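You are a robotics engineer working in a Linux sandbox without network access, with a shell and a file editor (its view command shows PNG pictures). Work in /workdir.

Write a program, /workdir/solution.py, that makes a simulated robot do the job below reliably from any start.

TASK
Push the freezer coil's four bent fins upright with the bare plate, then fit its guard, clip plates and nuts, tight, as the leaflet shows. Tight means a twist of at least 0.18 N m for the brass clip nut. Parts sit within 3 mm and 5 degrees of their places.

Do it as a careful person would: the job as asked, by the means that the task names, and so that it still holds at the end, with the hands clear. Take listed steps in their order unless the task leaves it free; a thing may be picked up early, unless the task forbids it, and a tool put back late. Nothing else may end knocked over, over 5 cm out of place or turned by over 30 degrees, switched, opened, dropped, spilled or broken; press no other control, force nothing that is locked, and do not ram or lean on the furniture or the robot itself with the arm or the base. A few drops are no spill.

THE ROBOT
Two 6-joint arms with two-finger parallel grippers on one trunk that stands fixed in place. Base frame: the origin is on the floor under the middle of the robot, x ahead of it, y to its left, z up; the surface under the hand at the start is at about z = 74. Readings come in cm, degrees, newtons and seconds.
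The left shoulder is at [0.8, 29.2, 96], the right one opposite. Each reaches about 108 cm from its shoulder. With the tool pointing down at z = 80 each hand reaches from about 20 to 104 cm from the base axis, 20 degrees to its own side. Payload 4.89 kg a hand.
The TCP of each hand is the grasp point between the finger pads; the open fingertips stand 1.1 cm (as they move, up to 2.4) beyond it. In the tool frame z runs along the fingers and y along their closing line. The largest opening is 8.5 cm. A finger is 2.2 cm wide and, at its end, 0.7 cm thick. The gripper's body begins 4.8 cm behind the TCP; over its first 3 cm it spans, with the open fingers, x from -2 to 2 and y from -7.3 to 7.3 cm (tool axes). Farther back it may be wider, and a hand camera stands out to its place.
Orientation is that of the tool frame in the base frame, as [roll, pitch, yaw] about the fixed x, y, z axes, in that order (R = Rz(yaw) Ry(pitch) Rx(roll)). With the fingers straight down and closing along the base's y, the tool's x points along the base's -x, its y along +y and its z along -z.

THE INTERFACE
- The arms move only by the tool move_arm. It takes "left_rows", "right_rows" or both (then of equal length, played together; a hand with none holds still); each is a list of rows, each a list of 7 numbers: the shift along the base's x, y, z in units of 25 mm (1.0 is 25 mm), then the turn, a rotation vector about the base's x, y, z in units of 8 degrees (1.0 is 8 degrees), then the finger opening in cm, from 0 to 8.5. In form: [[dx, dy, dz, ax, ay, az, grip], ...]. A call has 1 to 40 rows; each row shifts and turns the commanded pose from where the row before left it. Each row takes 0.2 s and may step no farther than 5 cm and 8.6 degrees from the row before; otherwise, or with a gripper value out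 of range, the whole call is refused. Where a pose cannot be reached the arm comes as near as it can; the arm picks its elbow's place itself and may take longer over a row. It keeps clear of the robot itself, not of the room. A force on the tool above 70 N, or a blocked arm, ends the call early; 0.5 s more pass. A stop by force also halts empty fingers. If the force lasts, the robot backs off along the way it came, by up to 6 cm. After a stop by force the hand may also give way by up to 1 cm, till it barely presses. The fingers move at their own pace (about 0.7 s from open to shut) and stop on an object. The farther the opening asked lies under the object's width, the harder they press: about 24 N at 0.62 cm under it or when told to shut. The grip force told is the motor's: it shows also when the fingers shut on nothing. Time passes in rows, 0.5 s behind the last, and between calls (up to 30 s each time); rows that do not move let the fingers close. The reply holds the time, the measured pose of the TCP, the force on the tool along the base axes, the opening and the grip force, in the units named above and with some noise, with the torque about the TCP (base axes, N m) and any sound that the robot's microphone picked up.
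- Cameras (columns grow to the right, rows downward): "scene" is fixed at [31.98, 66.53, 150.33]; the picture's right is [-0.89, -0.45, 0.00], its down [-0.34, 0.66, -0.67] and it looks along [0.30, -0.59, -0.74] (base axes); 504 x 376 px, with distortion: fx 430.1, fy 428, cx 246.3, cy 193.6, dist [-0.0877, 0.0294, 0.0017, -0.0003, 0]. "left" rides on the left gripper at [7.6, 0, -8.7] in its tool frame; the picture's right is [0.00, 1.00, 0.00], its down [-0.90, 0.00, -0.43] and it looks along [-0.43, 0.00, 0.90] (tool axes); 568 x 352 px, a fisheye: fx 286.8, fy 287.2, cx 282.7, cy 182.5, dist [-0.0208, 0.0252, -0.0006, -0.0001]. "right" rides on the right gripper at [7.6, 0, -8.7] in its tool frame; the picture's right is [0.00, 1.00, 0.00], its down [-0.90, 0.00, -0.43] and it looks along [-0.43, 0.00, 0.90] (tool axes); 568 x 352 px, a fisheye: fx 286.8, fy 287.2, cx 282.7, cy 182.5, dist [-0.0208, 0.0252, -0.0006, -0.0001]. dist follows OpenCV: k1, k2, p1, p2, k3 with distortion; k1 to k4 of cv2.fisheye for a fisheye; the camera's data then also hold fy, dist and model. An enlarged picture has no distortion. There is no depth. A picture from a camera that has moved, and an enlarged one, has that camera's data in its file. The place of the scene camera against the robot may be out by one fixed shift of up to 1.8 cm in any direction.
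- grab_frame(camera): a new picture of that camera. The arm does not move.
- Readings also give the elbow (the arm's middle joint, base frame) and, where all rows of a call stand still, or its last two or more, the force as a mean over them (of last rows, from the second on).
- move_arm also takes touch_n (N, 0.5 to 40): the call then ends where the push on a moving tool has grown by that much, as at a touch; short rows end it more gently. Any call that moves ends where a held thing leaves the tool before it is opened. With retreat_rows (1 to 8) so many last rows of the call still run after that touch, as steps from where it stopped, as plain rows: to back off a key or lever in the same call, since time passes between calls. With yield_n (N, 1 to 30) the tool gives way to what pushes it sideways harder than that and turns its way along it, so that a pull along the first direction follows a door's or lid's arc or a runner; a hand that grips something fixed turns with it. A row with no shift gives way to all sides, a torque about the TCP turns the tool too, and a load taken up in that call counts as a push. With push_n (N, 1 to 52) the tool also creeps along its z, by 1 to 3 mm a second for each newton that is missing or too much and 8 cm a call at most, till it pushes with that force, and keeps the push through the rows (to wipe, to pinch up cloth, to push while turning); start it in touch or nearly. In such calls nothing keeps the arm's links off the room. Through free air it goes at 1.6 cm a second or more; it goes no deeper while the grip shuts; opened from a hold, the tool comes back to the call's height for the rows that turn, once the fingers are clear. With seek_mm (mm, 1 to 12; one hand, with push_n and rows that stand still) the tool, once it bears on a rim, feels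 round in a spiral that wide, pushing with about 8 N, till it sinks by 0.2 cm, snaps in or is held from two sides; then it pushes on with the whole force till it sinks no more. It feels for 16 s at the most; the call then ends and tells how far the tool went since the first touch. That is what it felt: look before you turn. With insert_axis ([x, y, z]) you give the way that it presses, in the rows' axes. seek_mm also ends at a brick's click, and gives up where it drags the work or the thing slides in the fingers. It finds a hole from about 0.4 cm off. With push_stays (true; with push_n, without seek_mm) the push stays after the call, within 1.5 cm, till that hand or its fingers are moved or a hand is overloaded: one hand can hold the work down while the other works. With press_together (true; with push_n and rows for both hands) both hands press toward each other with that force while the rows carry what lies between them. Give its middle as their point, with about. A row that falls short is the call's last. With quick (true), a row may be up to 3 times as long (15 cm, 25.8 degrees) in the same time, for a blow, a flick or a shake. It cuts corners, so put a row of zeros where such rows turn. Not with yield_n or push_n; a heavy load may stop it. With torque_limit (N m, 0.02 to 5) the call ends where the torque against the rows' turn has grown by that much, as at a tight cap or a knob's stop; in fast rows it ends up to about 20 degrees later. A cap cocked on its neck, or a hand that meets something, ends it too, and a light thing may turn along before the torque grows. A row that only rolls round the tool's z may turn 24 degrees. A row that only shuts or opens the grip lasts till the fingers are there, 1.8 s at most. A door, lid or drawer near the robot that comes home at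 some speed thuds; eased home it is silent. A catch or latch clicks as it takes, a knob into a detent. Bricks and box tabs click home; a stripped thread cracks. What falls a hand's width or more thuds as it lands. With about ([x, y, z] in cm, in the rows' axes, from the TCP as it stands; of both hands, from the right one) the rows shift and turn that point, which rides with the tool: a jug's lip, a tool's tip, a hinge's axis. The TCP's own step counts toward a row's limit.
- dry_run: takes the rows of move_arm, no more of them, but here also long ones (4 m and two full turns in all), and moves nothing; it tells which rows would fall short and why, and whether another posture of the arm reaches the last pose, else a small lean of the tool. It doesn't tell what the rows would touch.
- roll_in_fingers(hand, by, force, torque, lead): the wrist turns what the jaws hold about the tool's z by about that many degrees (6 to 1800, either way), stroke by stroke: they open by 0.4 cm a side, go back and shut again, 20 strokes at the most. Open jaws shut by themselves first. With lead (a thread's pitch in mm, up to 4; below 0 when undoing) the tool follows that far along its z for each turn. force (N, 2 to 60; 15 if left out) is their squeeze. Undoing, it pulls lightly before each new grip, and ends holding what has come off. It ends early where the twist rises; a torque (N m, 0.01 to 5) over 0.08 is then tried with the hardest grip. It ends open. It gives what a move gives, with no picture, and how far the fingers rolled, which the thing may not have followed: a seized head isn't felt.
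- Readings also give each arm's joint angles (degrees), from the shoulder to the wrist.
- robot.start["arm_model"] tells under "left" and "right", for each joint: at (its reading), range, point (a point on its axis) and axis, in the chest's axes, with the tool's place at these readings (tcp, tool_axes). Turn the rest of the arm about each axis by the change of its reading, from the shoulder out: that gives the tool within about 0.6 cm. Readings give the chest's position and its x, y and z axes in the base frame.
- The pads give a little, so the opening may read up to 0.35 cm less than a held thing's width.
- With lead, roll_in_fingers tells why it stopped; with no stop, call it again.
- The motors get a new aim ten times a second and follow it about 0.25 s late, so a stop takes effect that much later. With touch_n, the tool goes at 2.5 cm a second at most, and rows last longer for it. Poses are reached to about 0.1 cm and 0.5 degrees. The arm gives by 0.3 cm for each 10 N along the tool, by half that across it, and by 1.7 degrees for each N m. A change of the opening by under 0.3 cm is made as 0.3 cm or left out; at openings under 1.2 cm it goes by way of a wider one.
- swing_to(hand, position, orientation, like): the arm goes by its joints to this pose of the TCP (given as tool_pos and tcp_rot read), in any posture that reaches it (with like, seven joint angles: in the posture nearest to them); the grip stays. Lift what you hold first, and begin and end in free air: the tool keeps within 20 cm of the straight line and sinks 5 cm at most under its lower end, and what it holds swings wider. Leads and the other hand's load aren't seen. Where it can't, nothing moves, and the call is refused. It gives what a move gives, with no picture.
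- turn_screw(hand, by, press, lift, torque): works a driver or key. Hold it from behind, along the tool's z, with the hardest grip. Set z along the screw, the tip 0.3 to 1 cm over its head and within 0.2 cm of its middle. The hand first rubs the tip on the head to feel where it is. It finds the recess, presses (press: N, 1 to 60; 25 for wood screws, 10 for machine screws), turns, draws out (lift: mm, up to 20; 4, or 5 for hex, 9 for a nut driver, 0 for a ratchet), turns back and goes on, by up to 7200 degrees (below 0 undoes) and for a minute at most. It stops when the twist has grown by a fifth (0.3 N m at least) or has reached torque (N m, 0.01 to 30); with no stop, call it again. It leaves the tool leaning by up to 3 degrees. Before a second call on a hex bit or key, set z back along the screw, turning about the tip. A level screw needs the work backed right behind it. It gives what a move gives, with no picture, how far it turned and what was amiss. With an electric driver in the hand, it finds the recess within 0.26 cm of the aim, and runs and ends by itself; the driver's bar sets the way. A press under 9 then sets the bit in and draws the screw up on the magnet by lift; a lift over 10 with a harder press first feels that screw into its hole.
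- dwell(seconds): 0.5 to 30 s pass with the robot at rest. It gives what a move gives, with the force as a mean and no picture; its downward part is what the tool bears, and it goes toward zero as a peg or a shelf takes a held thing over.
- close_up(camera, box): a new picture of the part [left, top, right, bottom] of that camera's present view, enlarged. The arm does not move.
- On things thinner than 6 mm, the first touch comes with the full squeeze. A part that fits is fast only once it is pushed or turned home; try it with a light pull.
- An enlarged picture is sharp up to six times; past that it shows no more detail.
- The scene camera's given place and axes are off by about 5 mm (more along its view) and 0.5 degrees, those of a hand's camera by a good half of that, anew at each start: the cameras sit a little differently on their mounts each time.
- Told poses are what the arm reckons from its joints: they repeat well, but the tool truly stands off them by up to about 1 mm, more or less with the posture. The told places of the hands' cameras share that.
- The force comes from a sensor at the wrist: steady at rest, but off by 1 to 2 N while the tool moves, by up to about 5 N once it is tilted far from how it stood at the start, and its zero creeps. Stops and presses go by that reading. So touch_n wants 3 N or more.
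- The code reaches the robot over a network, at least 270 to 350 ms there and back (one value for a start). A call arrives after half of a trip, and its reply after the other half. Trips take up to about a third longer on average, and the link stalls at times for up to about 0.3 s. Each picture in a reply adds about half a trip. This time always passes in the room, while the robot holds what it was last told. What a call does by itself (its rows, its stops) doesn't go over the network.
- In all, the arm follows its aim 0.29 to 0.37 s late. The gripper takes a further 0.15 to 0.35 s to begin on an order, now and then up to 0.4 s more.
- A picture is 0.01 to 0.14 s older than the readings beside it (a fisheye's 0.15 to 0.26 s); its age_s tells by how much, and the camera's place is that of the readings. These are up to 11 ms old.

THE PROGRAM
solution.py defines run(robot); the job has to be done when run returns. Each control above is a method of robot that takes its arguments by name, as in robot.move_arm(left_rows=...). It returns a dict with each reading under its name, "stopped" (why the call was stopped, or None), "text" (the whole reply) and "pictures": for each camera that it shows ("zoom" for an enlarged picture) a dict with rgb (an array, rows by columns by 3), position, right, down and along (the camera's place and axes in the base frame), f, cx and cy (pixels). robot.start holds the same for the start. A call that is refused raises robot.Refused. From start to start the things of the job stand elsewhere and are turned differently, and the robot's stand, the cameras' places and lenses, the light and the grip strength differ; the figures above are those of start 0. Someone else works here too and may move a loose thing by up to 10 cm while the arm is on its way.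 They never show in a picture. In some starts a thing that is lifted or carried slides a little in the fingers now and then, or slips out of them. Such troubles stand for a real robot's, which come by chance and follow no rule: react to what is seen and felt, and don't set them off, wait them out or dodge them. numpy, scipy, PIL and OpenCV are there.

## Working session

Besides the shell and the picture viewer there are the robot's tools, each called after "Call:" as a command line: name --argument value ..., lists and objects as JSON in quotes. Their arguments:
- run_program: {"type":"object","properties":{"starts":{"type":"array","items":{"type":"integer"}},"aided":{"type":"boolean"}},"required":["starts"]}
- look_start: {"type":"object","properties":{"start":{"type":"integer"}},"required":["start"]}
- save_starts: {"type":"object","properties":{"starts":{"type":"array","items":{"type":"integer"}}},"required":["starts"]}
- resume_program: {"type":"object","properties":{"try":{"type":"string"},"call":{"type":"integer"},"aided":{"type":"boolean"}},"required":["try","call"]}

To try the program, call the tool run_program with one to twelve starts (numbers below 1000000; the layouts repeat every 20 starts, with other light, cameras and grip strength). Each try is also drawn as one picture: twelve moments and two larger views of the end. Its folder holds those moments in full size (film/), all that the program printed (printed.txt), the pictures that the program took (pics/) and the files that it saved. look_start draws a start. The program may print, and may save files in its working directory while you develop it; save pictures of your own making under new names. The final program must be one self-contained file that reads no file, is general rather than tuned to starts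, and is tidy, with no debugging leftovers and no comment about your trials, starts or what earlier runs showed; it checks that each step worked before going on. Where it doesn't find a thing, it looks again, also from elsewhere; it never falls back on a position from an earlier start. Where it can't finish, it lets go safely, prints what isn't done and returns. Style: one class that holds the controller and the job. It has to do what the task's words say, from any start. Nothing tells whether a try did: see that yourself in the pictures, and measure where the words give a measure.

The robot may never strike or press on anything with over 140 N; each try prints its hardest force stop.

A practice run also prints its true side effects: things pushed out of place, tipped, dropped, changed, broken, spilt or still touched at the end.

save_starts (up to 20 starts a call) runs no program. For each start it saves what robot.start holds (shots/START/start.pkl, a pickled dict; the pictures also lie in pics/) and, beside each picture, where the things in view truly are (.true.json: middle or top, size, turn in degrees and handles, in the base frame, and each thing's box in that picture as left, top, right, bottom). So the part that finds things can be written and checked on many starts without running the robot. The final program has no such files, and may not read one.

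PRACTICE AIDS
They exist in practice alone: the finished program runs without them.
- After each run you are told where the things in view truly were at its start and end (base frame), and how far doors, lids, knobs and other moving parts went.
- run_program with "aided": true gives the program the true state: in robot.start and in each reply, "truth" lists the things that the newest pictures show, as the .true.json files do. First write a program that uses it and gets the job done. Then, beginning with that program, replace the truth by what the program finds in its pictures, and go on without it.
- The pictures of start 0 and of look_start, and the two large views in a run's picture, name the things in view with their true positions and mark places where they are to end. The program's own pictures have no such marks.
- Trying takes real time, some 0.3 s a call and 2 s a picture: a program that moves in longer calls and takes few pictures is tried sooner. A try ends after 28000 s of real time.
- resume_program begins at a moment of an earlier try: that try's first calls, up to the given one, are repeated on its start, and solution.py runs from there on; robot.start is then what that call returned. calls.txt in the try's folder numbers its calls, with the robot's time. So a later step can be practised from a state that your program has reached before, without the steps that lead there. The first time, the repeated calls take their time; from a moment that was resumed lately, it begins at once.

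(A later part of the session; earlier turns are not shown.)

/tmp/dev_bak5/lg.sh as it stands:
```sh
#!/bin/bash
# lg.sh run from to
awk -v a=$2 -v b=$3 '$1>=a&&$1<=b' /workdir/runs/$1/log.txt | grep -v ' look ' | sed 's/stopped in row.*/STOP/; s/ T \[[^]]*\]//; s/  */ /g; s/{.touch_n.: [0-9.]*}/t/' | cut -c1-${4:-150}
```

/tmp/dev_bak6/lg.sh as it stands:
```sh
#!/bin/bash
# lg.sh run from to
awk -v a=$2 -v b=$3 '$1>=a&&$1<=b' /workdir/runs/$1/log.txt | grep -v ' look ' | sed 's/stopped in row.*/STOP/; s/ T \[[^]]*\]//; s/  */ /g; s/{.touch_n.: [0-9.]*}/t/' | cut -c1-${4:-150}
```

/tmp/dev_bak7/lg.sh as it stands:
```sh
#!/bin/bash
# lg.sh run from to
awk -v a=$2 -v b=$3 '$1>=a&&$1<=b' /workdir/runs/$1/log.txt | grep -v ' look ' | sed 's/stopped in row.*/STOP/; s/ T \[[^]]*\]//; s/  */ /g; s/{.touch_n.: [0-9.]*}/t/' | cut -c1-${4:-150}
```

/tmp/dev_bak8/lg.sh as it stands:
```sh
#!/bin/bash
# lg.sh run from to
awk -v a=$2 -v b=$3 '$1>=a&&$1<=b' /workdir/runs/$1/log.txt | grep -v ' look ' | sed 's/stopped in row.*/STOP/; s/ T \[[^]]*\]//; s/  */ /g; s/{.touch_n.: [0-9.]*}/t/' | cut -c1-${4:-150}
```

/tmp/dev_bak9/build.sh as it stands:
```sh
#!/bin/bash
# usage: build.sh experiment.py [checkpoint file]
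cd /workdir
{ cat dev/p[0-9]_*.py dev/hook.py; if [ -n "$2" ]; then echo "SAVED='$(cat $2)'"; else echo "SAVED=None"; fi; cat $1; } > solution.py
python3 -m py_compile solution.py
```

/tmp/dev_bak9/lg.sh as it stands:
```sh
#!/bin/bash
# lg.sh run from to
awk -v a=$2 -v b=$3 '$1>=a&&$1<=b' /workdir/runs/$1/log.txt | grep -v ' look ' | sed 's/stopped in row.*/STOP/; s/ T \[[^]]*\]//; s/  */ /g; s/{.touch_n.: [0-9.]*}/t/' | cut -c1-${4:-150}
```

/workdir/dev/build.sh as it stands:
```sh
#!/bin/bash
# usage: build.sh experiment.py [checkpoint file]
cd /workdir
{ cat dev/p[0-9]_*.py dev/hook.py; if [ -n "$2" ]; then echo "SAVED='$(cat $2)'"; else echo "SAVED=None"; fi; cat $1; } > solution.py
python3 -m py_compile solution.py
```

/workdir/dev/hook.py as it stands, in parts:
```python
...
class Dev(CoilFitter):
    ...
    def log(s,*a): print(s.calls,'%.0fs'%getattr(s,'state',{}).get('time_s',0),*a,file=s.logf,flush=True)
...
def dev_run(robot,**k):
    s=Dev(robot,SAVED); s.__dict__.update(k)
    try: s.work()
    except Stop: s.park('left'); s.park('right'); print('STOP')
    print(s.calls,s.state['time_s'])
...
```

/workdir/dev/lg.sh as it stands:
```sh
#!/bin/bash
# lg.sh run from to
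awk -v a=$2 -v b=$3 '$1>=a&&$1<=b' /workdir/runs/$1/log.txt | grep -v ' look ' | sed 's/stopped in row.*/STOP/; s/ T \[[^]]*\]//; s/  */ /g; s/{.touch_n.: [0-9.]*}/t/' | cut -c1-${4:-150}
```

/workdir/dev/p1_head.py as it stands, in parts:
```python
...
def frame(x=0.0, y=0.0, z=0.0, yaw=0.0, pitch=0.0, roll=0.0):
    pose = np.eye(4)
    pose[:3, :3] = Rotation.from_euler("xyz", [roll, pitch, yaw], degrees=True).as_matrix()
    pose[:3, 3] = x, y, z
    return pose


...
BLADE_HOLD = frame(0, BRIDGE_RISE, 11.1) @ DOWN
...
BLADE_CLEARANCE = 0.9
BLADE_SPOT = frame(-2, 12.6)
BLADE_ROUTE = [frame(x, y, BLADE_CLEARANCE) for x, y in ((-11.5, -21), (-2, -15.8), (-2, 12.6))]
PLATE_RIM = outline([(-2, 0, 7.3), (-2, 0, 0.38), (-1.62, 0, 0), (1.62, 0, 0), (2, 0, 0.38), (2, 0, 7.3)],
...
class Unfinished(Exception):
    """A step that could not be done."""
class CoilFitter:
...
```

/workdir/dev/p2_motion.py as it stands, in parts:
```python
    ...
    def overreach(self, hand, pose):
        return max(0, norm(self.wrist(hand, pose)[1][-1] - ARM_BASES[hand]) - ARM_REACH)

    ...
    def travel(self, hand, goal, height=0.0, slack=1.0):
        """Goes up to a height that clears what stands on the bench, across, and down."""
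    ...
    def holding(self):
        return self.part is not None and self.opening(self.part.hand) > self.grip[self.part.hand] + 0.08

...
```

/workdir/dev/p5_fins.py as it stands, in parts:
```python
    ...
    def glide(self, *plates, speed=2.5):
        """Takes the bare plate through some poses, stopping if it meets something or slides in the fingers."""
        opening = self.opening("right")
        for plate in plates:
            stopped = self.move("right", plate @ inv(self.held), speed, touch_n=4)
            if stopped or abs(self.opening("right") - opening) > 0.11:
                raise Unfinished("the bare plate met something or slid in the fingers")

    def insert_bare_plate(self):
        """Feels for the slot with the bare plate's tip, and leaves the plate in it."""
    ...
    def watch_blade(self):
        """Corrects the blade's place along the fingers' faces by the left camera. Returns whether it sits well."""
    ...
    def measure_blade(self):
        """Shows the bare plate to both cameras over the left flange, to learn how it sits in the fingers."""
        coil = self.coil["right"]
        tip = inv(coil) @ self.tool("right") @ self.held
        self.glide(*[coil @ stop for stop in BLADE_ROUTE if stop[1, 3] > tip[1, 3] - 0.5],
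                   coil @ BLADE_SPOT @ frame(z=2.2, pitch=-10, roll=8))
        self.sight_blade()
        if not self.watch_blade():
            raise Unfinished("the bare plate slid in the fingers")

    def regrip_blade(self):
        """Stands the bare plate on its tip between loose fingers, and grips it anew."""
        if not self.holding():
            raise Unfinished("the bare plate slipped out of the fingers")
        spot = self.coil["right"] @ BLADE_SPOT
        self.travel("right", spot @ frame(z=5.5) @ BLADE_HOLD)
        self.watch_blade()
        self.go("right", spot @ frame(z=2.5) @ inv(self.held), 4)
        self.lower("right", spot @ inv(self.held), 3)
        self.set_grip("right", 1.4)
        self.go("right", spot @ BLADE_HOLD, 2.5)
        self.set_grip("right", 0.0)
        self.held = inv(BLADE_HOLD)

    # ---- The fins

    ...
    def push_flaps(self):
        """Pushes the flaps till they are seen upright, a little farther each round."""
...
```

```bash
cd /workdir && dev/lg.sh 050_start628 86 101 130; sed -n '88,104p' runs/049_start628/calls.txt | tr '\n' ';'; echo; sed -n '241,256p' runs/049_start628/calls.txt | tr '\n' ';'; echo; sed -n '88,100p' runs/050_start628/calls.txt | tr '\n' ';'
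```

```text
87 206s search 23 [(0.52, [77.8, 14.2], 114)]
87 206s fit BARE_PLATE [23] share 0.73 at [77.85 14.23 84.05] yaw -12.45 step [ 0.01 0. -0. ] [-0. -0.06 -0.01] 
87 206s watch True [ 0.01 -0.71 11.11] [ 2.48 0.13 -0.1 ]
88 206s . move r t [77.62 14.48 94.02] [176.6 1.3 166.4] F [-0.4, -0.4, -1.6] op 0.24 30.6 
89 210s . move r t [76.28 3.49 94.02] [177.5 0.1 166.8] F [0.0, 0.3, -1.8] op 0.24 31.2 
90 216s . move r t [76.4 3.51 91.85] [177.5 0.1 166.8] F [-0.5, -0.5, -0.3] op 0.24 31.0 
91 219s . move r [76.48 3.95 91.86] [177.5 0.1 166.8] F [-0.3, -0.2, -1.6] op 0.24 31.0 
92 221s . move r t [80.08 3.04 91.83] [177.5 0.1 166.8] F [-0.4, 0.2, -1.4] op 0.24 31.1 
93 225s . move r [79.88 2.03 91.89] [177. 0.1 166.9] F [0.5, 3.3, -0.5] op 0.24 30.9 
94 228s . move r [80.01 2.6 91.85] [177.5 0.1 166.9] F [-0.2, 0.0, -1.4] op 0.24 31.2 
95 230s . move r t [80. 2.59 93.89] [177.5 0.1 166.9] F [-0.2, -0.5, -1.7] op 0.24 30.9 
96 232s . move r t [78.06 13.06 93.83] [177.4 0.2 166.8] F [-0.1, 0.3, -1.2] op 0.24 30.7 ['right hand out of reach, approached as
97 238s . move r t [75.74 13.51 94.98] [169.2 10.4 166.6] F [-1.0, 0.2, -1.7] op 0.24 31.1 
99 241s search 25 [(0.51, [78.0, 14.6], 119)]
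99 241s fit BARE_PLATE [25] share 0.73 at [78.04 14.59 84.05] yaw -11.72 step [ 0.05 0. -0.03] [ 0. 0.07 -0.01] 
99 241s watch True [ 0.04 -0.53 11.12] [ 1.57 0.19 -0.08]
100 241s . move r t [77.57 14.4 94. ] [177. 1.4 167. ] F [0.1, 0.6, -0.4] op 0.24 30.8 ['right hand out of reach, approached as fa
101 245s . move r t [78.46 -0.08 93.97] [178.6 0.2 166.6] F [0.0, 0.7, -0.8] op 0.24 30.7 
88 209.1 s close_up;89 211.9 s move_arm;90 217.7 s move_arm;91 220.5 s move_arm;92 222.5 s move_arm;93 226.6 s move_arm;94 229.8 s move_arm;95 231.8 s move_arm;96 234.2 s move_arm;97 239.9 s move_arm;98 241.7 s move_arm;99 243.3 s move_arm;100 244.5 s move_arm;101 246.2 s move_arm;102 250.4 s move_arm;103 252.4 s move_arm;104 253.6 s move_arm;
241 631.8 s close_up;242 634.7 s move_arm;243 643.3 s move_arm;244 646.4 s move_arm;245 648.4 s move_arm;246 652.4 s move_arm;247 655.8 s move_arm;248 657.8 s move_arm;249 660.2 s move_arm;250 667.2 s move_arm;251 669.0 s move_arm;252 670.8 s move_arm;253 672.0 s move_arm;254 673.7 s move_arm;255 678.1 s move_arm;256 680.1 s move_arm;
88 210.0 s move_arm;89 215.8 s move_arm;90 218.8 s move_arm;91 220.8 s move_arm;92 224.8 s move_arm;93 228.1 s move_arm;94 230.1 s move_arm;95 232.5 s move_arm;96 238.4 s move_arm;97 241.0 s move_arm;98 241.3 s close_up;99 241.9 s close_up;100 244.7 s move_arm;
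```

```bash
cd /workdir && python3 - <<'EOF'
def sub(p,a,b):
    s=open(p).read(); assert s.count(a)==1,(p,a); open(p,'w').write(s.replace(a,b))
sub('dev/p1_head.py','''BLADE_SPOT = frame(-2, 12.6)
BLADE_ROUTE = [frame(x, y, BLADE_CLEARANCE) for x, y in ((-11.5, -21), (-2, -15.8), (-2, 12.6))]''',
'''BLADE_ROUTE = [frame(x, y, BLADE_CLEARANCE) for x, y in ((-11.5, -21), (-2, -15.8), (-2, 6.5))]
BLADE_SPOTS = frame(-2, 12.6), frame(-2, -12.6)''')
p='dev/p5_fins.py'
sub(p,'coil @ BLADE_SPOT @ frame(z=2.2','coil @ BLADE_SPOTS[0] @ frame(z=2.2')
sub(p,'''        """Stands the bare plate on its tip between loose fingers, and grips it anew."""
        if not self.holding():
            raise Unfinished("the bare plate slipped out of the fingers")
        spot = self.coil["right"] @ BLADE_SPOT
        self.travel("right", spot @ frame(z=5.5) @ BLADE_HOLD)
''','''        """Stands the bare plate on a flange within reach, between loose fingers, and grips it anew."""
        above = frame(z=5.5) @ BLADE_HOLD
        spot = min(self.coil["right"] @ BLADE_SPOTS, key=lambda spot: self.overreach("right", spot @ above))
        self.travel("right", spot @ above)
''')
sub(p,'''        self.held = inv(BLADE_HOLD)
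''','''        self.held = inv(BLADE_HOLD)
        self.glide(spot @ frame(z=BLADE_CLEARANCE))
''')
sub(p,'''        if not self.watch_blade():
            self.regrip_blade()
        for _ in range(5):
            with suppress(Unfinished):
                self.push_flaps()
                return self.insert_bare_plate()
            self.regrip_blade()
        self.insert_bare_plate()
''','''        for retry in range(7):
            if not self.holding():
                raise Unfinished("the bare plate slipped out of the fingers")
            with suppress(Unfinished):
                if retry or not self.watch_blade():
                    self.regrip_blade()
                if retry < 5:
                    self.push_flaps()
                return self.insert_bare_plate()
        raise Unfinished("the bare plate could not be put back")
''')
EOF
cat > /tmp/l4.py <<'EOF'

_pf=CoilFitter.push_flap
def pf(s,*a):
    _pf(s,*a); s.npf=getattr(s,'npf',0)+1
    if s.npf==2: s.log('FORCED'); raise Unfinished('forced')
CoilFitter.push_flap=pf
def run(robot): dev_run(robot,last=3)
EOF
dev/build.sh /tmp/l4.py
```

```text
(no output)
```

Call:
run_program --starts '[628,627]'

```text
start 628: the program ran to its end; ended at 670 s after 265 calls; force stops 0; side effects: none; picture: runs/051_start628/film.png
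truly, at the start (base frame, cm): wire guard middle [80.6, 28.1, 76.2], turned -13.0 degrees; padded clip plate middle [74.9, -20.0, 78.0], turned -13.0 degrees; padded clip plate middle [72.8, -28.7, 78.0], turned -13.0 degrees; brass clip nut middle [70.0, -32.6, 75.7], turned -153.0 degrees; brass clip nut middle [58.5, -8.8, 75.7], turned 50.0 degrees; standing bare plate middle [58.8, -25.1, 82.1], turned 77.0 degrees; first bent freezer fin middle [73.7, 7.2, 80.7], turned to 22.0 degrees (shut 0.0, open 33.0); third bent freezer fin middle [73.4, 0.8, 80.7], turned to 22.0 degrees (shut 0.0, open 33.0); second bent freezer fin middle [81.4, 2.0, 80.7], turned to 22.0 degrees (shut 0.0, open 33.0); freezer coil middle [76.9, 1.7, 78.9], turned -103.0 degrees; folded work shirt middle [64.0, -54.3, 76.9], turned -102.0 degrees; folded work shirt middle [65.8, -54.2, 74.9], turned -105.0 degrees; fourth bent freezer fin middle [79.2, -4.3, 80.7], turned to 22.0 degrees (shut 0.0, open 33.0); green kit board middle [74.5, 2.2, 76.2], turned -103.0 degrees
truly, at the end (base frame, cm): wire guard middle [80.6, 28.1, 76.2], turned -13.0 degrees; padded clip plate middle [74.9, -20.0, 78.0], turned -13.0 degrees; padded clip plate middle [72.8, -28.7, 78.0], turned -13.0 degrees; brass clip nut middle [70.0, -32.6, 75.7], turned -153.0 degrees; brass clip nut middle [58.5, -8.8, 75.7], turned 50.0 degrees; standing bare plate middle [58.8, -25.0, 82.1], turned 77.0 degrees; folded work shirt middle [64.0, -54.3, 76.9], turned -102.0 degrees; folded work shirt middle [65.8, -54.2, 74.9], turned -105.0 degrees
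truly, parts that move: first bent freezer fin turns from 0 (shut) to 33 (open) degrees: 22 at the start, -0.4 to 22 on the way, -0.4 at the end; third bent freezer fin turns from 0 (shut) to 33 (open) degrees: 22 at the start, -0.9 to 22 on the way, -0.9 at the end; second bent freezer fin turns from 0 (shut) to 33 (open) degrees: 22 at the start, 0.1 to 22 on the way, 0.1 at the end; fourth bent freezer fin turns from 0 (shut) to 33 (open) degrees: 22 at the start, -0.9 to 22 on the way, -0.9 at the end
Mishap: the bare plate slipped out of the fingers.
STOP
265 669.5

start 627: the program ran to its end; ended at 476 s after 184 calls; force stops 0; side effects: none; picture: runs/051_start627/film.png
truly, at the start (base frame, cm): wire guard middle [43.3, 54.4, 76.2], turned 7.0 degrees; padded clip plate middle [51.3, -0.1, 78.0], turned 9.0 degrees; padded clip plate middle [52.6, -9.0, 78.0], turned 9.0 degrees; brass clip nut middle [33.9, -7.1, 75.7], turned 84.0 degrees; brass clip nut middle [28.0, 4.3, 75.3], turned 102.0 degrees; second bent freezer fin middle [49.0, 22.6, 80.7], turned to 22.0 degrees (shut 0.0, open 33.0); first bent freezer fin middle [39.9, 24.6, 80.7], turned to 22.0 degrees (shut 0.0, open 33.0); fourth bent freezer fin middle [49.4, 16.0, 80.7], turned to 22.0 degrees (shut 0.0, open 33.0); third bent freezer fin middle [42.1, 18.5, 80.7], turned to 22.0 degrees (shut 0.0, open 33.0); freezer coil middle [45.0, 20.7, 78.9], turned -81.0 degrees; standing bare plate middle [38.3, -10.9, 82.1], turned 99.0 degrees; freezer coil leaflet middle [73.2, 20.9, 87.3], turned -78.0 degrees; green kit board middle [42.6, 20.3, 76.2], turned -81.0 degrees; folded work shirt middle [54.1, -36.0, 76.9], turned -80.0 degrees; folded work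 shirt middle [55.7, -35.3, 74.9], turned -83.0 degrees; blue work shirt middle [94.2, -13.4, 77.5], its own corners (two of the hem, then the upper outer ends) [[95.1, 0.8, 74.2], [97.4, -21.4, 74.1], [100.7, -13.3, 74.2], [92.1, -4.9, 77.9]], the middle of its top edge [98.5, -9.3, 76.6], 15% lying open
truly, at the end (base frame, cm): wire guard middle [43.3, 54.4, 76.2], turned 7.0 degrees; padded clip plate middle [51.3, -0.1, 78.0], turned 9.0 degrees; padded clip plate middle [52.6, -9.0, 78.0], turned 9.0 degrees; brass clip nut middle [33.9, -7.2, 75.7], turned 84.0 degrees; brass clip nut middle [28.0, 4.3, 75.3], turned 102.0 degrees; standing bare plate middle [38.2, -10.9, 82.1], turned 99.0 degrees; short return bend middle [49.7, 75.7, 76.7], turned -81.0 degrees; folded work shirt middle [54.1, -36.0, 76.9], turned -80.0 degrees; short return bend middle [48.6, 83.2, 76.7], turned -81.0 degrees; short return bend middle [55.2, 76.5, 76.7], turned -81.0 degrees; folded work shirt middle [55.7, -35.3, 74.9], turned -83.0 degrees; short return bend middle [54.0, 84.1, 76.7], turned -81.0 degrees; tall crossover bend middle [60.0, 81.1, 77.6], turned -81.0 degrees; collared gas stub middle [65.9, 79.0, 77.4], turned 99.0 degrees; necked liquid stub middle [65.0, 84.9, 77.1], turned 99.0 degrees
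truly, parts that move: second bent freezer fin turns from 0 (shut) to 33 (open) degrees: 22 at the start, -0.1 to 22 on the way, -0.1 at the end; first bent freezer fin turns from 0 (shut) to 33 (open) degrees: 22 at the start, 0 to 22 on the way, -0 at the end; fourth bent freezer fin turns from 0 (shut) to 33 (open) degrees: 22 at the start, -0.3 to 22 on the way, -0.3 at the end; third bent freezer fin turns from 0 (shut) to 33 (open) degrees: 22 at the start, -0.4 to 22 on the way, -0.4 at the end
STOP
184 475.9
```

```bash
cd /workdir && for d in 051_start628 051_start627; do echo $d; grep -c "out of reach" runs/$d/log.txt; grep -E "REGRIP|FORCED|MISHAP|watch|out of reach" runs/$d/log.txt | cut -c1-110; done; n=$(grep FORCED runs/051_start628/log.txt | cut -d' ' -f1); dev/lg.sh 051_start628 $n $((n+13)) 120
```

```text
051_start628
0
69 149s watch True [ 0.02 -0.45 11.23] [ 0.44 -0.51  0.29]
76 176s watch True [ 0.09 -0.57 11.25] [ 1.57 -0.07  0.32]
88 206s watch True [ 0.08 -0.79 11.21] [ 2.41 -0.08  0.32]
96 231s FORCED
96 231s REGRIP
99 236s watch True [ 0.07 -0.79 11.24] [ 2.41 -0.31  0.32]
110 265s watch True [ 0.02 -0.71 11.09] [2.21 0.1  0.01]
122 295s watch True [ 0.   -0.72 11.11] [ 2.09 -0.03  0.02]
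134 328s watch True [-0.   -0.58 11.08] [ 1.56 -0.06  0.03]
146 363s watch True [ 0.01 -0.59 11.06] [ 1.5  -0.1   0.04]
158 402s watch True [ 0.01 -0.67 11.04] [1.91 0.01 0.05]
164 426s MISHAP the bare plate slipped out of the fingers
051_start627
0
69 152s watch True [-0.05 -0.4  11.23] [ 0.25 -0.3   0.28]
76 179s watch True [-0.03 -0.5  11.18] [1.58 0.15 0.29]
88 210s watch True [-0.02 -0.68 11.22] [2.36 0.11 0.3 ]
96 236s FORCED
96 236s REGRIP
99 240s watch True [-0.04 -0.68 11.24] [2.37 0.05 0.3 ]
108 258s watch True [-0.11 -0.56 11.02] [1.74 0.12 0.01]
120 289s watch True [-0.11 -0.58 11.02] [1.75 0.16 0.02]
132 323s watch True [-0.14 -0.61 10.99] [1.92 0.14 0.03]
144 358s watch True [-0.13 -0.56 11.02] [1.81 0.09 0.04]
156 397s watch True [-0.11 -0.57 10.97] [1.75 0.1  0.05]
96 229s . move r t [80.21 2.81 93.99] [177.5 -0.1 167. ] F [-0.7, 0.7, -1.8] op 0.24 30.8 
96 231s FORCED
96 231s REGRIP
97 231s . move r [80.23 2.82 98.5 ] [177.5 -0.1 167. ] F [-0.5, 0.0, -1.8] op 0.24 30.9 
98 233s . move r [72.21 -9.84 98.55] [180. -0.2 166.6] F [-0.1, 0.6, -1.2] op 0.24 31.5 
99 236s search 24 [(0.58, [71.9, -10.6], -17)]
99 236s fit BARE_PLATE [24] share 0.74 at [ 71.95 -10.56 87.31] yaw -13.71 step [0.01 0. 0.03] [ 0. -0.23 -0. ] 
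99 236s watch True [ 0.07 -0.79 11.24] [ 2.41 -0.31 0.32]
100 236s . move r [72.24 -9.84 95.72] [177.7 -0.2 166.7] F [-0.1, 0.0, -0.9] op 0.24 30.9 
101 239s . move r t [72.28 -9.81 93.07] [177.7 -0.2 166.7] F [-0.2, -0.2, -0.1] op 0.24 30.9 STOP
102 243s . move r [72.27 -9.81 93.07] [177.7 -0.2 166.7] F [-0.1, 0.3, -0.7] op 1.4 0.0 
103 245s . move r [72.19 -9.83 93.02] [-180. -0.1 166.7] F [0.5, 0.2, -0.3] op 1.4 0.2 
104 247s . move r [72.18 -9.83 93. ] [-180. -0.1 166.7] F [0.7, 0.1, -0.3] op 0.2 31.1 
105 249s . move r t [72.16 -9.83 93.86] [-180. -0.1 166.7] F [-1.1, -0.4, -1.2] op 0.2 31.0 
106 251s . move r t [76.45 8.88 93.87] [-180. -0.1 166.7] F [-0.3, -0.2, -1.8] op 0.2 31.3 
107 260s . move r t [76.46 8.87 93.87] [-180. -0.1 166.7] F [-0.2, -0.2, -1.7] op 0.2 31.0 
108 261s . move r t [75.74 13.7 95.01] [171.9 9.8 166.3] F [-0.3, 0.4, -1.2] op 0.2 30.7 
```

```bash
cd /workdir && awk '$1>=159&&$1<=164' runs/051_start628/log.txt | grep ' \. ' | sed 's/ T \[[^]]*\]//; s/  */ /g' | cut -c1-230; python3 dev/final.py && python3 -c "import solution" && cp solution.py /tmp/final_052.py; rm -rf /tmp/dev_bak10; cp -r dev /tmp/dev_bak10
```

```text
159 402s . move r {'touch_n': 4} [76.6 8.83 93.83] [178.4 0. 166.5] F [-0.1, 0.0, -1.4] op 0.2 30.5 
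160 407s . move r {'touch_n': 4} [ 71.76 -10.34 93.83] [178.3 0. 166.5] F [-0.2, 0.7, -0.9] op 0.2 30.1 
161 416s . move r {'touch_n': 4} [ 71.16 -12.8 93.83] [178.4 0. 166.5] F [0.4, 0.0, -1.3] op 0.2 30.5 
162 418s . move r {'touch_n': 4} [ 61.08 -15.83 93.8 ] [178.4 0. 166.5] F [0.2, 0.2, -0.5] op 0.2 30.7 
164 424s . move r [ 58.88 -24.38 93.88] [178.3 0.1 166.5] F [0.1, -0.4, -0.5] op 0.0 30.2 stopped in row 5 (right hand): the held thing left the tool; the commanded pose is now the measured one 
lines 1363 longest 120 over 120: []
unused ['__init__']
```

Call:
run_program --starts '[648,634,636,637,638,639,640,641,642,647]'

```text
start 648: the program ran to its end; ended at 1643 s after 555 calls; force stops 0; side effects: none; picture: runs/052_start648/film.png
truly, at the start (base frame, cm): wire guard middle [80.6, 28.1, 76.2], turned -13.0 degrees; padded clip plate middle [74.9, -20.0, 78.0], turned -13.0 degrees; padded clip plate middle [72.8, -28.7, 78.0], turned -13.0 degrees; brass clip nut middle [69.9, -32.6, 75.7], turned -153.0 degrees; brass clip nut middle [58.5, -8.8, 75.7], turned 50.0 degrees; standing bare plate middle [58.8, -25.1, 82.1], turned 77.0 degrees; first bent freezer fin middle [73.7, 7.2, 80.7], turned to 22.0 degrees (shut 0.0, open 33.0); third bent freezer fin middle [73.4, 0.7, 80.7], turned to 22.0 degrees (shut 0.0, open 33.0); freezer coil middle [76.9, 1.6, 78.9], turned -103.0 degrees; second bent freezer fin middle [81.4, 1.9, 80.7], turned to 22.0 degrees (shut 0.0, open 33.0); green kit board middle [74.5, 2.2, 76.2], turned -103.0 degrees; fourth bent freezer fin middle [79.2, -4.3, 80.7], turned to 22.0 degrees (shut 0.0, open 33.0)
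truly, at the end (base frame, cm): wire guard middle [80.6, 28.1, 76.2], turned -13.0 degrees; padded clip plate middle [74.9, -20.1, 78.0], turned -13.0 degrees; padded clip plate middle [72.8, -28.7, 78.0], turned -13.0 degrees; brass clip nut middle [69.9, -32.6, 75.7], turned -153.0 degrees; brass clip nut middle [58.5, -8.8, 75.7], turned 50.0 degrees; folded work shirt middle [64.0, -54.3, 76.9], turned -102.0 degrees; folded work shirt middle [65.8, -54.2, 74.9], turned -105.0 degrees
truly, parts that move: first bent freezer fin turns from 0 (shut) to 33 (open) degrees: 22 at the start, -4.9 to 22 on the way, -4.9 at the end; third bent freezer fin turns from 0 (shut) to 33 (open) degrees: 22 at the start, 0 to 22 on the way, -0 at the end; second bent freezer fin turns from 0 (shut) to 33 (open) degrees: 22 at the start, -1 to 22 on the way, -1 at the end; fourth bent freezer fin turns from 0 (shut) to 33 (open) degrees: 22 at the start, 0.2 to 22 on the way, 0.2 at the end
Mishap: the bare plate slipped out of the fingers.
Mishap: a part lies where the fingers cannot get at it.
Mishap: a part lies where the fingers cannot get at it.
Mishap: a part lies where the fingers cannot get at it.
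Mishap: a part lies where the fingers cannot get at it.
Mishap: a part lies where the fingers cannot get at it.
Mishap: a part lies where the fingers cannot get at it.
Not done: straightening the fins and putting the bare plate back; fitting the guard; fitting the left clip plate; fitting the right clip plate; tightening the left nut; tightening the right nut.

start 634: the program ran to its end; ended at 1273 s after 406 calls; force stops 0; side effects: none; picture: runs/052_start634/film.png
truly, at the start (base frame, cm): wire guard middle [81.9, 31.8, 76.2], turned -171.0 degrees; padded clip plate middle [75.1, -25.7, 78.0], turned -11.0 degrees; padded clip plate middle [73.4, -34.5, 78.0], turned -11.0 degrees; brass clip nut middle [59.8, -8.9, 75.7], turned 24.0 degrees; brass clip nut middle [54.7, -21.7, 75.2], turned 95.0 degrees; standing bare plate middle [59.3, -31.5, 82.1], turned 79.0 degrees; first bent freezer fin middle [72.8, 1.4, 80.7], turned to 22.0 degrees (shut 0.0, open 33.0); folded work shirt middle [65.7, -60.4, 76.9], turned -100.0 degrees; third bent freezer fin middle [72.8, -5.1, 80.7], turned to 22.0 degrees (shut 0.0, open 33.0); folded work shirt middle [67.5, -60.3, 74.9], turned -102.0 degrees; freezer coil middle [76.3, -4.0, 78.9], turned -101.0 degrees; second bent freezer fin middle [80.7, -3.5, 80.7], turned to 22.0 degrees (shut 0.0, open 33.0); green kit board middle [73.8, -3.5, 76.2], turned -101.0 degrees; fourth bent freezer fin middle [78.7, -9.9, 80.7], turned to 22.0 degrees (shut 0.0, open 33.0)
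truly, at the end (base frame, cm): wire guard middle [76.2, -4.0, 83.2], turned 79.0 degrees; padded clip plate middle [75.5, 8.7, 82.2], turned -11.0 degrees; padded clip plate middle [70.7, -15.6, 82.2], turned -11.0 degrees; brass clip nut middle [72.6, 9.3, 82.9], turned -13.0 degrees; brass clip nut middle [67.9, -15.1, 82.9], turned 82.0 degrees; standing bare plate middle [59.3, -31.5, 82.1], turned 79.0 degrees; folded work shirt middle [65.7, -60.4, 76.9], turned -100.0 degrees; folded work shirt middle [67.5, -60.3, 74.9], turned -102.0 degrees
truly, parts that move: first bent freezer fin turns from 0 (shut) to 33 (open) degrees: 22 at the start, -1.2 to 22 on the way, -1.2 at the end; third bent freezer fin turns from 0 (shut) to 33 (open) degrees: 22 at the start, 0 to 22 on the way, 0 at the end; second bent freezer fin turns from 0 (shut) to 33 (open) degrees: 22 at the start, -0.8 to 22 on the way, -0.8 at the end; fourth bent freezer fin turns from 0 (shut) to 33 (open) degrees: 22 at the start, 0.1 to 22 on the way, 0.1 at the end
The job is done.

start 636: the program ran to its end; ended at 1421 s after 484 calls; force stops 0; side effects: none; picture: runs/052_start636/film.png
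truly, at the start (base frame, cm): wire guard middle [43.1, 31.6, 76.2], turned -75.0 degrees; padded clip plate middle [51.4, -25.3, 78.0], turned 2.0 degrees; padded clip plate middle [51.7, -34.3, 78.0], turned 2.0 degrees; brass clip nut middle [58.0, -39.0, 75.7], turned 5.0 degrees; brass clip nut middle [33.8, -17.3, 75.7], turned -126.0 degrees; second bent freezer fin middle [51.9, -2.4, 80.7], turned to 22.0 degrees (shut 0.0, open 33.0); freezer coil leaflet middle [75.7, -1.1, 87.3], turned -98.0 degrees; first bent freezer fin middle [43.0, 0.6, 80.7], turned to 22.0 degrees (shut 0.0, open 33.0); standing bare plate middle [37.2, -34.5, 82.1], turned 92.0 degrees; fourth bent freezer fin middle [51.4, -9.1, 80.7], turned to 22.0 degrees (shut 0.0, open 33.0); freezer coil middle [47.6, -3.9, 78.9], turned -88.0 degrees; third bent freezer fin middle [44.5, -5.7, 80.7], turned to 22.0 degrees (shut 0.0, open 33.0); folded work shirt middle [50.0, -61.3, 76.9], turned -87.0 degrees; folded work shirt middle [51.7, -60.7, 74.9], turned -89.0 degrees; green kit board middle [45.2, -4.0, 76.2], turned -88.0 degrees; blue work shirt middle [92.5, -43.4, 77.5], its own corners (two of the hem, then the upper outer ends) [[95.1, -29.5, 74.2], [94.7, -51.7, 74.1], [99.0, -44.1, 74.2], [91.4, -34.7, 77.9]], the middle of its top edge [97.3, -39.9, 76.6], 15% lying open
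truly, at the end (base frame, cm): wire guard middle [47.6, -3.9, 83.2], turned -88.0 degrees; padded clip plate middle [44.1, 8.3, 82.2], turned 2.0 degrees; padded clip plate middle [44.9, -16.5, 82.2], turned 3.0 degrees; brass clip nut middle [42.0, -16.6, 82.9], turned -141.0 degrees; brass clip nut middle [41.1, 8.2, 82.9], turned -156.0 degrees; standing bare plate middle [37.3, -34.5, 82.1], turned 92.0 degrees; folded work shirt middle [50.0, -61.3, 76.9], turned -87.0 degrees; folded work shirt middle [51.7, -60.7, 74.9], turned -89.0 degrees; short return bend middle [58.7, 50.2, 76.7], turned -88.0 degrees; short return bend middle [58.5, 57.8, 76.7], turned -88.0 degrees; short return bend middle [64.2, 50.4, 76.7], turned -88.0 degrees; short return bend middle [64.0, 58.0, 76.7], turned -88.0 degrees; tall crossover bend middle [69.6, 54.4, 77.6], turned -88.0 degrees
truly, parts that move: second bent freezer fin turns from 0 (shut) to 33 (open) degrees: 22 at the start, 0.1 to 22 on the way, 0.1 at the end; first bent freezer fin turns from 0 (shut) to 33 (open) degrees: 22 at the start, 0.1 to 22 on the way, 0.1 at the end; fourth bent freezer fin turns from 0 (shut) to 33 (open) degrees: 22 at the start, -1.5 to 22 on the way, -1.5 at the end; third bent freezer fin turns from 0 (shut) to 33 (open) degrees: 22 at the start, -1 to 22 on the way, -1 at the end
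The job is done.

start 637: the program ran to its end; ended at 1422 s after 433 calls; force stops 0; side effects: none; picture: runs/052_start637/film.png
truly, at the start (base frame, cm): wire guard middle [41.9, 31.8, 76.2], turned 8.0 degrees; padded clip plate middle [54.0, -15.1, 78.0], turned 8.0 degrees; padded clip plate middle [55.2, -24.0, 78.0], turned 8.0 degrees; brass clip nut middle [47.2, -21.3, 75.7], turned 94.0 degrees; brass clip nut middle [65.8, -23.6, 75.3], turned 101.0 degrees; standing bare plate middle [40.8, -25.7, 82.1], turned 98.0 degrees; second bent freezer fin middle [52.1, 7.7, 80.7], turned to 22.0 degrees (shut 0.0, open 33.0); first bent freezer fin middle [43.0, 9.9, 80.7], turned to 22.0 degrees (shut 0.0, open 33.0); third bent freezer fin middle [45.1, 3.7, 80.7], turned to 22.0 degrees (shut 0.0, open 33.0); fourth bent freezer fin middle [52.3, 1.1, 80.7], turned to 22.0 degrees (shut 0.0, open 33.0); freezer coil middle [48.1, 5.8, 78.9], turned -82.0 degrees; freezer coil leaflet middle [74.9, 8.5, 87.3], turned -72.0 degrees; folded work shirt middle [56.3, -51.0, 76.9], turned -81.0 degrees; folded work shirt middle [57.9, -50.2, 74.9], turned -84.0 degrees; green kit board middle [45.6, 5.5, 76.2], turned -82.0 degrees
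truly, at the end (base frame, cm): wire guard middle [48.0, 5.8, 83.2], turned -82.0 degrees; padded clip plate middle [43.2, 17.7, 82.2], turned 8.0 degrees; padded clip plate middle [46.8, -6.8, 82.2], turned 8.0 degrees; brass clip nut middle [40.3, 17.3, 82.9], turned 12.0 degrees; brass clip nut middle [43.7, -7.3, 82.9], turned 70.0 degrees; standing bare plate middle [40.8, -25.6, 82.1], turned 98.0 degrees; short return bend middle [53.6, 60.8, 76.7], turned -82.0 degrees; folded work shirt middle [56.3, -51.0, 76.9], turned -81.0 degrees; short return bend middle [52.5, 68.3, 76.7], turned -82.0 degrees; short return bend middle [59.0, 61.6, 76.7], turned -82.0 degrees; folded work shirt middle [57.9, -50.2, 74.9], turned -84.0 degrees; short return bend middle [58.0, 69.1, 76.7], turned -82.0 degrees; tall crossover bend middle [64.0, 66.1, 77.6], turned -82.0 degrees
truly, parts that move: second bent freezer fin turns from 0 (shut) to 33 (open) degrees: 22 at the start, -0.1 to 22 on the way, -0.1 at the end; first bent freezer fin turns from 0 (shut) to 33 (open) degrees: 22 at the start, 0.2 to 22 on the way, 0.2 at the end; third bent freezer fin turns from 0 (shut) to 33 (open) degrees: 22 at the start, -0.4 to 22 on the way, -0.4 at the end; fourth bent freezer fin turns from 0 (shut) to 33 (open) degrees: 22 at the start, 0 to 22 on the way, -0 at the end
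The job is done.

start 638: the program ran to its end; ended at 1243 s after 406 calls; force stops 0; side effects: none; picture: runs/052_start638/film.png
truly, at the start (base frame, cm): wire guard middle [39.5, 42.0, 76.2], turned -169.0 degrees; padded clip plate middle [54.3, -10.8, 78.0], turned 8.0 degrees; padded clip plate middle [55.6, -19.7, 78.0], turned 8.0 degrees; brass clip nut middle [55.6, -26.3, 75.2], turned 172.0 degrees; brass clip nut middle [46.7, -24.9, 75.7], turned 15.0 degrees; second bent freezer fin middle [52.2, 11.9, 80.7], turned to 22.0 degrees (shut 0.0, open 33.0); first bent freezer fin middle [43.1, 14.0, 80.7], turned to 22.0 degrees (shut 0.0, open 33.0); fourth bent freezer fin middle [52.5, 5.3, 80.7], turned to 22.0 degrees (shut 0.0, open 33.0); folded work shirt middle [56.8, -46.7, 76.9], turned -80.0 degrees; third bent freezer fin middle [45.2, 7.9, 80.7], turned to 22.0 degrees (shut 0.0, open 33.0); freezer coil middle [48.2, 10.0, 78.9], turned -82.0 degrees; folded work shirt middle [58.5, -46.0, 74.9], turned -83.0 degrees; freezer coil leaflet middle [73.9, 13.3, 87.3], turned -75.0 degrees; green kit board middle [45.7, 9.7, 76.2], turned -82.0 degrees; standing bare plate middle [41.2, -21.5, 82.1], turned 98.0 degrees; blue work shirt middle [97.1, -24.3, 77.5], its own corners (two of the hem, then the upper outer ends) [[98.1, -10.2, 74.2], [100.2, -32.3, 74.1], [103.6, -24.3, 74.2], [95.0, -15.8, 77.9]], the middle of its top edge [101.4, -20.3, 76.6], 15% lying open
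truly, at the end (base frame, cm): wire guard middle [48.1, 10.0, 83.2], turned 99.0 degrees; padded clip plate middle [43.2, 21.9, 82.2], turned 8.0 degrees; padded clip plate middle [46.8, -2.7, 82.2], turned 8.0 degrees; brass clip nut middle [43.9, -3.1, 82.9], turned -122.0 degrees; brass clip nut middle [40.3, 21.4, 82.9], turned 3.0 degrees; standing bare plate middle [41.2, -21.5, 82.1], turned 98.0 degrees; short return bend middle [53.3, 65.0, 76.7], turned -82.0 degrees; folded work shirt middle [56.8, -46.7, 76.9], turned -80.0 degrees; short return bend middle [52.2, 72.6, 76.7], turned -82.0 degrees; short return bend middle [58.7, 65.8, 76.7], turned -82.0 degrees; folded work shirt middle [58.5, -46.0, 74.9], turned -83.0 degrees; short return bend middle [57.6, 73.4, 76.7], turned -82.0 degrees; tall crossover bend middle [63.6, 70.4, 77.6], turned -82.0 degrees
truly, parts that move: second bent freezer fin turns from 0 (shut) to 33 (open) degrees: 22 at the start, -0.2 to 22 on the way, -0.2 at the end; first bent freezer fin turns from 0 (shut) to 33 (open) degrees: 22 at the start, -0 to 22 on the way, -0 at the end; fourth bent freezer fin turns from 0 (shut) to 33 (open) degrees: 22 at the start, -0.1 to 22 on the way, -0.1 at the end; third bent freezer fin turns from 0 (shut) to 33 (open) degrees: 22 at the start, 0 to 22 on the way, -0 at the end
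The job is done.

start 639: the program ran to its end; ended at 1395 s after 425 calls; force stops 0; side effects: none; picture: runs/052_start639/film.png
truly, at the start (base frame, cm): wire guard middle [51.7, 26.5, 76.2], turned 10.0 degrees; padded clip plate middle [65.5, -19.9, 78.0], turned 10.0 degrees; padded clip plate middle [67.0, -28.8, 78.0], turned 10.0 degrees; brass clip nut middle [83.8, -19.8, 74.8], turned -166.0 degrees; brass clip nut middle [44.1, -4.5, 75.7], turned 178.0 degrees; second bent freezer fin middle [62.7, 2.7, 80.7], turned to 22.0 degrees (shut 0.0, open 33.0); first bent freezer fin middle [53.6, 4.6, 80.7], turned to 22.0 degrees (shut 0.0, open 33.0); standing bare plate middle [52.7, -31.0, 82.1], turned 100.0 degrees; freezer coil leaflet middle [83.9, 9.9, 87.3], turned -87.0 degrees; freezer coil middle [58.8, 0.7, 78.9], turned -80.0 degrees; third bent freezer fin middle [55.9, -1.5, 80.7], turned to 22.0 degrees (shut 0.0, open 33.0); fourth bent freezer fin middle [63.2, -3.9, 80.7], turned to 22.0 degrees (shut 0.0, open 33.0); green kit board middle [56.3, 0.3, 76.2], turned -80.0 degrees; short return bend middle [62.2, 55.9, 76.7], turned -80.0 degrees; short return bend middle [67.6, 56.8, 76.7], turned -80.0 degrees; folded work shirt middle [69.1, -55.7, 76.9], turned -79.0 degrees
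truly, at the end (base frame, cm): wire guard middle [58.7, 0.7, 83.2], turned -80.0 degrees; padded clip plate middle [53.5, 12.4, 82.2], turned 10.0 degrees; padded clip plate middle [57.7, -12.1, 82.2], turned 10.0 degrees; brass clip nut middle [54.9, -12.6, 82.9], turned 92.0 degrees; brass clip nut middle [50.6, 11.8, 82.9], turned 149.0 degrees; standing bare plate middle [52.7, -30.9, 82.1], turned 100.0 degrees; short return bend middle [62.2, 55.9, 76.7], turned -80.0 degrees; short return bend middle [60.9, 63.3, 76.7], turned -80.0 degrees; short return bend middle [67.6, 56.8, 76.7], turned -80.0 degrees; folded work shirt middle [69.1, -55.7, 76.9], turned -79.0 degrees; short return bend middle [66.3, 64.3, 76.7], turned -80.0 degrees
truly, parts that move: second bent freezer fin turns from 0 (shut) to 33 (open) degrees: 22 at the start, -0.1 to 22 on the way, -0.1 at the end; first bent freezer fin turns from 0 (shut) to 33 (open) degrees: 22 at the start, 1.8 to 22 on the way, 1.8 at the end; third bent freezer fin turns from 0 (shut) to 33 (open) degrees: 22 at the start, 0 to 22 on the way, 0 at the end; fourth bent freezer fin turns from 0 (shut) to 33 (open) degrees: 22 at the start, -0.1 to 22 on the way, -0.1 at the end
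The job is done.

start 640: the program ran to its end; ended at 1244 s after 397 calls; force stops 0; side effects: none; picture: runs/052_start640/film.png
truly, at the start (base frame, cm): wire guard middle [72.1, 32.7, 76.2], turned -97.0 degrees; padded clip plate middle [65.1, -24.4, 78.0], turned -9.0 degrees; padded clip plate middle [63.7, -33.3, 78.0], turned -9.0 degrees; brass clip nut middle [74.5, -32.6, 74.8], turned -55.0 degrees; brass clip nut middle [49.6, -12.2, 75.7], turned -172.0 degrees; standing bare plate middle [49.4, -30.7, 82.1], turned 81.0 degrees; first bent freezer fin middle [61.9, 2.6, 80.7], turned to 22.0 degrees (shut 0.0, open 33.0); third bent freezer fin middle [62.1, -3.9, 80.7], turned to 22.0 degrees (shut 0.0, open 33.0); second bent freezer fin middle [70.0, -2.1, 80.7], turned to 22.0 degrees (shut 0.0, open 33.0); freezer coil middle [65.6, -2.7, 78.9], turned -99.0 degrees; fourth bent freezer fin middle [68.2, -8.5, 80.7], turned to 22.0 degrees (shut 0.0, open 33.0); folded work shirt middle [56.8, -59.5, 76.9], turned -98.0 degrees; green kit board middle [63.1, -2.3, 76.2], turned -99.0 degrees; folded work shirt middle [58.6, -59.2, 74.9], turned -100.0 degrees
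truly, at the end (base frame, cm): wire guard middle [65.5, -2.7, 83.2], turned 81.0 degrees; padded clip plate middle [64.3, 9.9, 82.2], turned -9.0 degrees; padded clip plate middle [60.5, -14.5, 82.2], turned -9.0 degrees; brass clip nut middle [57.6, -14.1, 82.9], turned -68.0 degrees; brass clip nut middle [61.4, 10.4, 82.9], turned 156.0 degrees; standing bare plate middle [49.5, -30.7, 82.1], turned 81.0 degrees; folded work shirt middle [56.8, -59.5, 76.9], turned -98.0 degrees; folded work shirt middle [58.6, -59.2, 74.9], turned -100.0 degrees
truly, parts that move: first bent freezer fin turns from 0 (shut) to 33 (open) degrees: 22 at the start, 0.3 to 22 on the way, 0.3 at the end; third bent freezer fin turns from 0 (shut) to 33 (open) degrees: 22 at the start, 0 to 22 on the way, 0 at the end; second bent freezer fin turns from 0 (shut) to 33 (open) degrees: 22 at the start, -0.6 to 22 on the way, -0.6 at the end; fourth bent freezer fin turns from 0 (shut) to 33 (open) degrees: 22 at the start, 0.4 to 22 on the way, 0.4 at the end
The job is done.

start 641: the program ran to its end; ended at 1265 s after 408 calls; force stops 0; side effects: none; picture: runs/052_start641/film.png
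truly, at the start (base frame, cm): wire guard middle [65.0, 36.2, 76.2], turned -155.0 degrees; padded clip plate middle [75.4, -18.7, 78.0], turned 10.0 degrees; padded clip plate middle [76.9, -27.6, 78.0], turned 10.0 degrees; brass clip nut middle [83.5, -31.1, 75.7], turned 137.0 degrees; brass clip nut middle [58.0, -26.4, 75.7], turned 5.0 degrees; standing bare plate middle [62.6, -29.8, 82.1], turned 100.0 degrees; first bent freezer fin middle [63.5, 5.8, 80.7], turned to 22.0 degrees (shut 0.0, open 33.0); third bent freezer fin middle [65.8, -0.3, 80.7], turned to 22.0 degrees (shut 0.0, open 33.0); second bent freezer fin middle [72.7, 4.0, 80.7], turned to 22.0 degrees (shut 0.0, open 33.0); freezer coil middle [68.7, 2.0, 78.9], turned -80.0 degrees; fourth bent freezer fin middle [73.1, -2.6, 80.7], turned to 22.0 degrees (shut 0.0, open 33.0); green kit board middle [66.2, 1.5, 76.2], turned -80.0 degrees; folded work shirt middle [79.0, -54.5, 76.9], turned -79.0 degrees
truly, at the end (base frame, cm): wire guard middle [68.7, 2.0, 83.2], turned 100.0 degrees; padded clip plate middle [63.4, 13.6, 82.2], turned 10.0 degrees; padded clip plate middle [67.7, -10.8, 82.2], turned 10.0 degrees; brass clip nut middle [64.8, -11.3, 82.9], turned 130.0 degrees; brass clip nut middle [60.5, 13.1, 82.9], turned 0.0 degrees; standing bare plate middle [62.5, -29.7, 82.1], turned 100.0 degrees
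truly, parts that move: first bent freezer fin turns from 0 (shut) to 33 (open) degrees: 22 at the start, 0 to 22 on the way, 0 at the end; third bent freezer fin turns from 0 (shut) to 33 (open) degrees: 22 at the start, -0.4 to 22 on the way, -0.4 at the end; second bent freezer fin turns from 0 (shut) to 33 (open) degrees: 22 at the start, 0.1 to 22 on the way, 0.1 at the end; fourth bent freezer fin turns from 0 (shut) to 33 (open) degrees: 22 at the start, -0.1 to 22 on the way, -0.1 at the end
The job is done.

start 642: the program ran to its end; ended at 1537 s after 457 calls; force stops 0; side effects: none; picture: runs/052_start642/film.png
truly, at the start (base frame, cm): wire guard middle [68.2, 34.1, 76.2], turned -139.0 degrees; padded clip plate middle [70.1, -21.6, 78.0], turned -4.0 degrees; padded clip plate middle [69.5, -30.6, 78.0], turned -4.0 degrees; brass clip nut middle [51.2, -15.5, 75.7], turned 126.0 degrees; brass clip nut middle [59.4, -25.3, 75.7], turned 160.0 degrees; standing bare plate middle [55.0, -29.2, 82.1], turned 86.0 degrees; first bent freezer fin middle [64.7, 5.0, 80.7], turned to 22.0 degrees (shut 0.0, open 33.0); third bent freezer fin middle [65.4, -1.4, 80.7], turned to 22.0 degrees (shut 0.0, open 33.0); folded work shirt middle [64.8, -57.2, 76.9], turned -93.0 degrees; second bent freezer fin middle [73.1, 1.0, 80.7], turned to 22.0 degrees (shut 0.0, open 33.0); freezer coil middle [68.8, 0.0, 78.9], turned -94.0 degrees; folded work shirt middle [66.5, -56.9, 74.9], turned -96.0 degrees; fourth bent freezer fin middle [71.9, -5.5, 80.7], turned to 22.0 degrees (shut 0.0, open 33.0); green kit board middle [66.3, 0.2, 76.2], turned -94.0 degrees
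truly, at the end (base frame, cm): wire guard middle [68.7, 0.0, 83.2], turned 86.0 degrees; padded clip plate middle [66.6, 12.6, 82.2], turned -4.0 degrees; padded clip plate middle [64.6, -12.1, 82.2], turned -4.0 degrees; brass clip nut middle [63.6, 12.9, 82.9], turned 88.0 degrees; brass clip nut middle [61.7, -11.9, 82.9], turned -18.0 degrees; standing bare plate middle [55.1, -29.2, 82.1], turned 86.0 degrees; folded work shirt middle [64.8, -57.2, 76.9], turned -93.0 degrees; folded work shirt middle [66.5, -56.9, 74.9], turned -96.0 degrees
truly, parts that move: first bent freezer fin turns from 0 (shut) to 33 (open) degrees: 22 at the start, 0.1 to 22 on the way, 0.1 at the end; third bent freezer fin turns from 0 (shut) to 33 (open) degrees: 22 at the start, -0.9 to 22 on the way, -0.9 at the end; second bent freezer fin turns from 0 (shut) to 33 (open) degrees: 22 at the start, 0.1 to 22 on the way, 0.1 at the end; fourth bent freezer fin turns from 0 (shut) to 33 (open) degrees: 22 at the start, -0.2 to 22 on the way, -0.2 at the end
Mishap: a part slipped out of the fingers.
Mishap: a part slipped out of the fingers.
The job is done.

start 647: the program ran to its end; ended at 1387 s after 447 calls; force stops 0; side effects: none; picture: runs/052_start647/film.png
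truly, at the start (base frame, cm): wire guard middle [43.3, 54.4, 76.2], turned 7.0 degrees; padded clip plate middle [51.3, -0.1, 78.0], turned 9.0 degrees; padded clip plate middle [52.6, -9.0, 78.0], turned 9.0 degrees; brass clip nut middle [33.9, -7.1, 75.7], turned 84.0 degrees; brass clip nut middle [28.0, 4.3, 75.3], turned 102.0 degrees; standing bare plate middle [38.3, -10.9, 82.1], turned 99.0 degrees; folded work shirt middle [54.1, -36.0, 76.9], turned -80.0 degrees; fourth bent freezer fin middle [49.4, 16.0, 80.7], turned to 22.0 degrees (shut 0.0, open 33.0); folded work shirt middle [55.7, -35.3, 74.9], turned -83.0 degrees; third bent freezer fin middle [42.1, 18.5, 80.7], turned to 22.0 degrees (shut 0.0, open 33.0); short return bend middle [55.2, 76.5, 76.7], turned -81.0 degrees; short return bend middle [49.7, 75.7, 76.7], turned -81.0 degrees; second bent freezer fin middle [49.0, 22.6, 80.7], turned to 22.0 degrees (shut 0.0, open 33.0); freezer coil middle [45.0, 20.7, 78.9], turned -81.0 degrees; green kit board middle [42.6, 20.3, 76.2], turned -81.0 degrees; collared gas stub middle [65.9, 79.0, 77.4], turned 99.0 degrees
truly, at the end (base frame, cm): wire guard middle [44.9, 20.7, 83.2], turned -81.0 degrees; padded clip plate middle [40.0, 32.4, 82.2], turned 8.0 degrees; padded clip plate middle [43.7, 8.0, 82.2], turned 9.0 degrees; brass clip nut middle [40.8, 7.5, 82.9], turned 11.0 degrees; brass clip nut middle [37.0, 32.0, 82.9], turned 150.0 degrees; standing bare plate middle [38.2, -10.9, 82.1], turned 99.0 degrees; short return bend middle [49.7, 75.7, 76.7], turned -81.0 degrees; folded work shirt middle [54.1, -36.0, 76.9], turned -80.0 degrees; short return bend middle [48.6, 83.2, 76.7], turned -81.0 degrees; short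 return bend middle [55.2, 76.5, 76.7], turned -81.0 degrees; folded work shirt middle [55.7, -35.3, 74.9], turned -83.0 degrees; short return bend middle [54.0, 84.1, 76.7], turned -81.0 degrees; tall crossover bend middle [60.0, 81.1, 77.6], turned -81.0 degrees; collared gas stub middle [65.9, 79.0, 77.4], turned 99.0 degrees; necked liquid stub middle [65.0, 84.9, 77.1], turned 99.0 degrees
truly, parts that move: fourth bent freezer fin turns from 0 (shut) to 33 (open) degrees: 22 at the start, 0.9 to 22 on the way, 0.9 at the end; third bent freezer fin turns from 0 (shut) to 33 (open) degrees: 22 at the start, -0.2 to 22 on the way, -0.2 at the end; second bent freezer fin turns from 0 (shut) to 33 (open) degrees: 22 at the start, 0.1 to 22 on the way, 0.1 at the end; first bent freezer fin turns from 0 (shut) to 33 (open) degrees: 22 at the start, 0 to 22 on the way, -0 at the end
The job is done.
```

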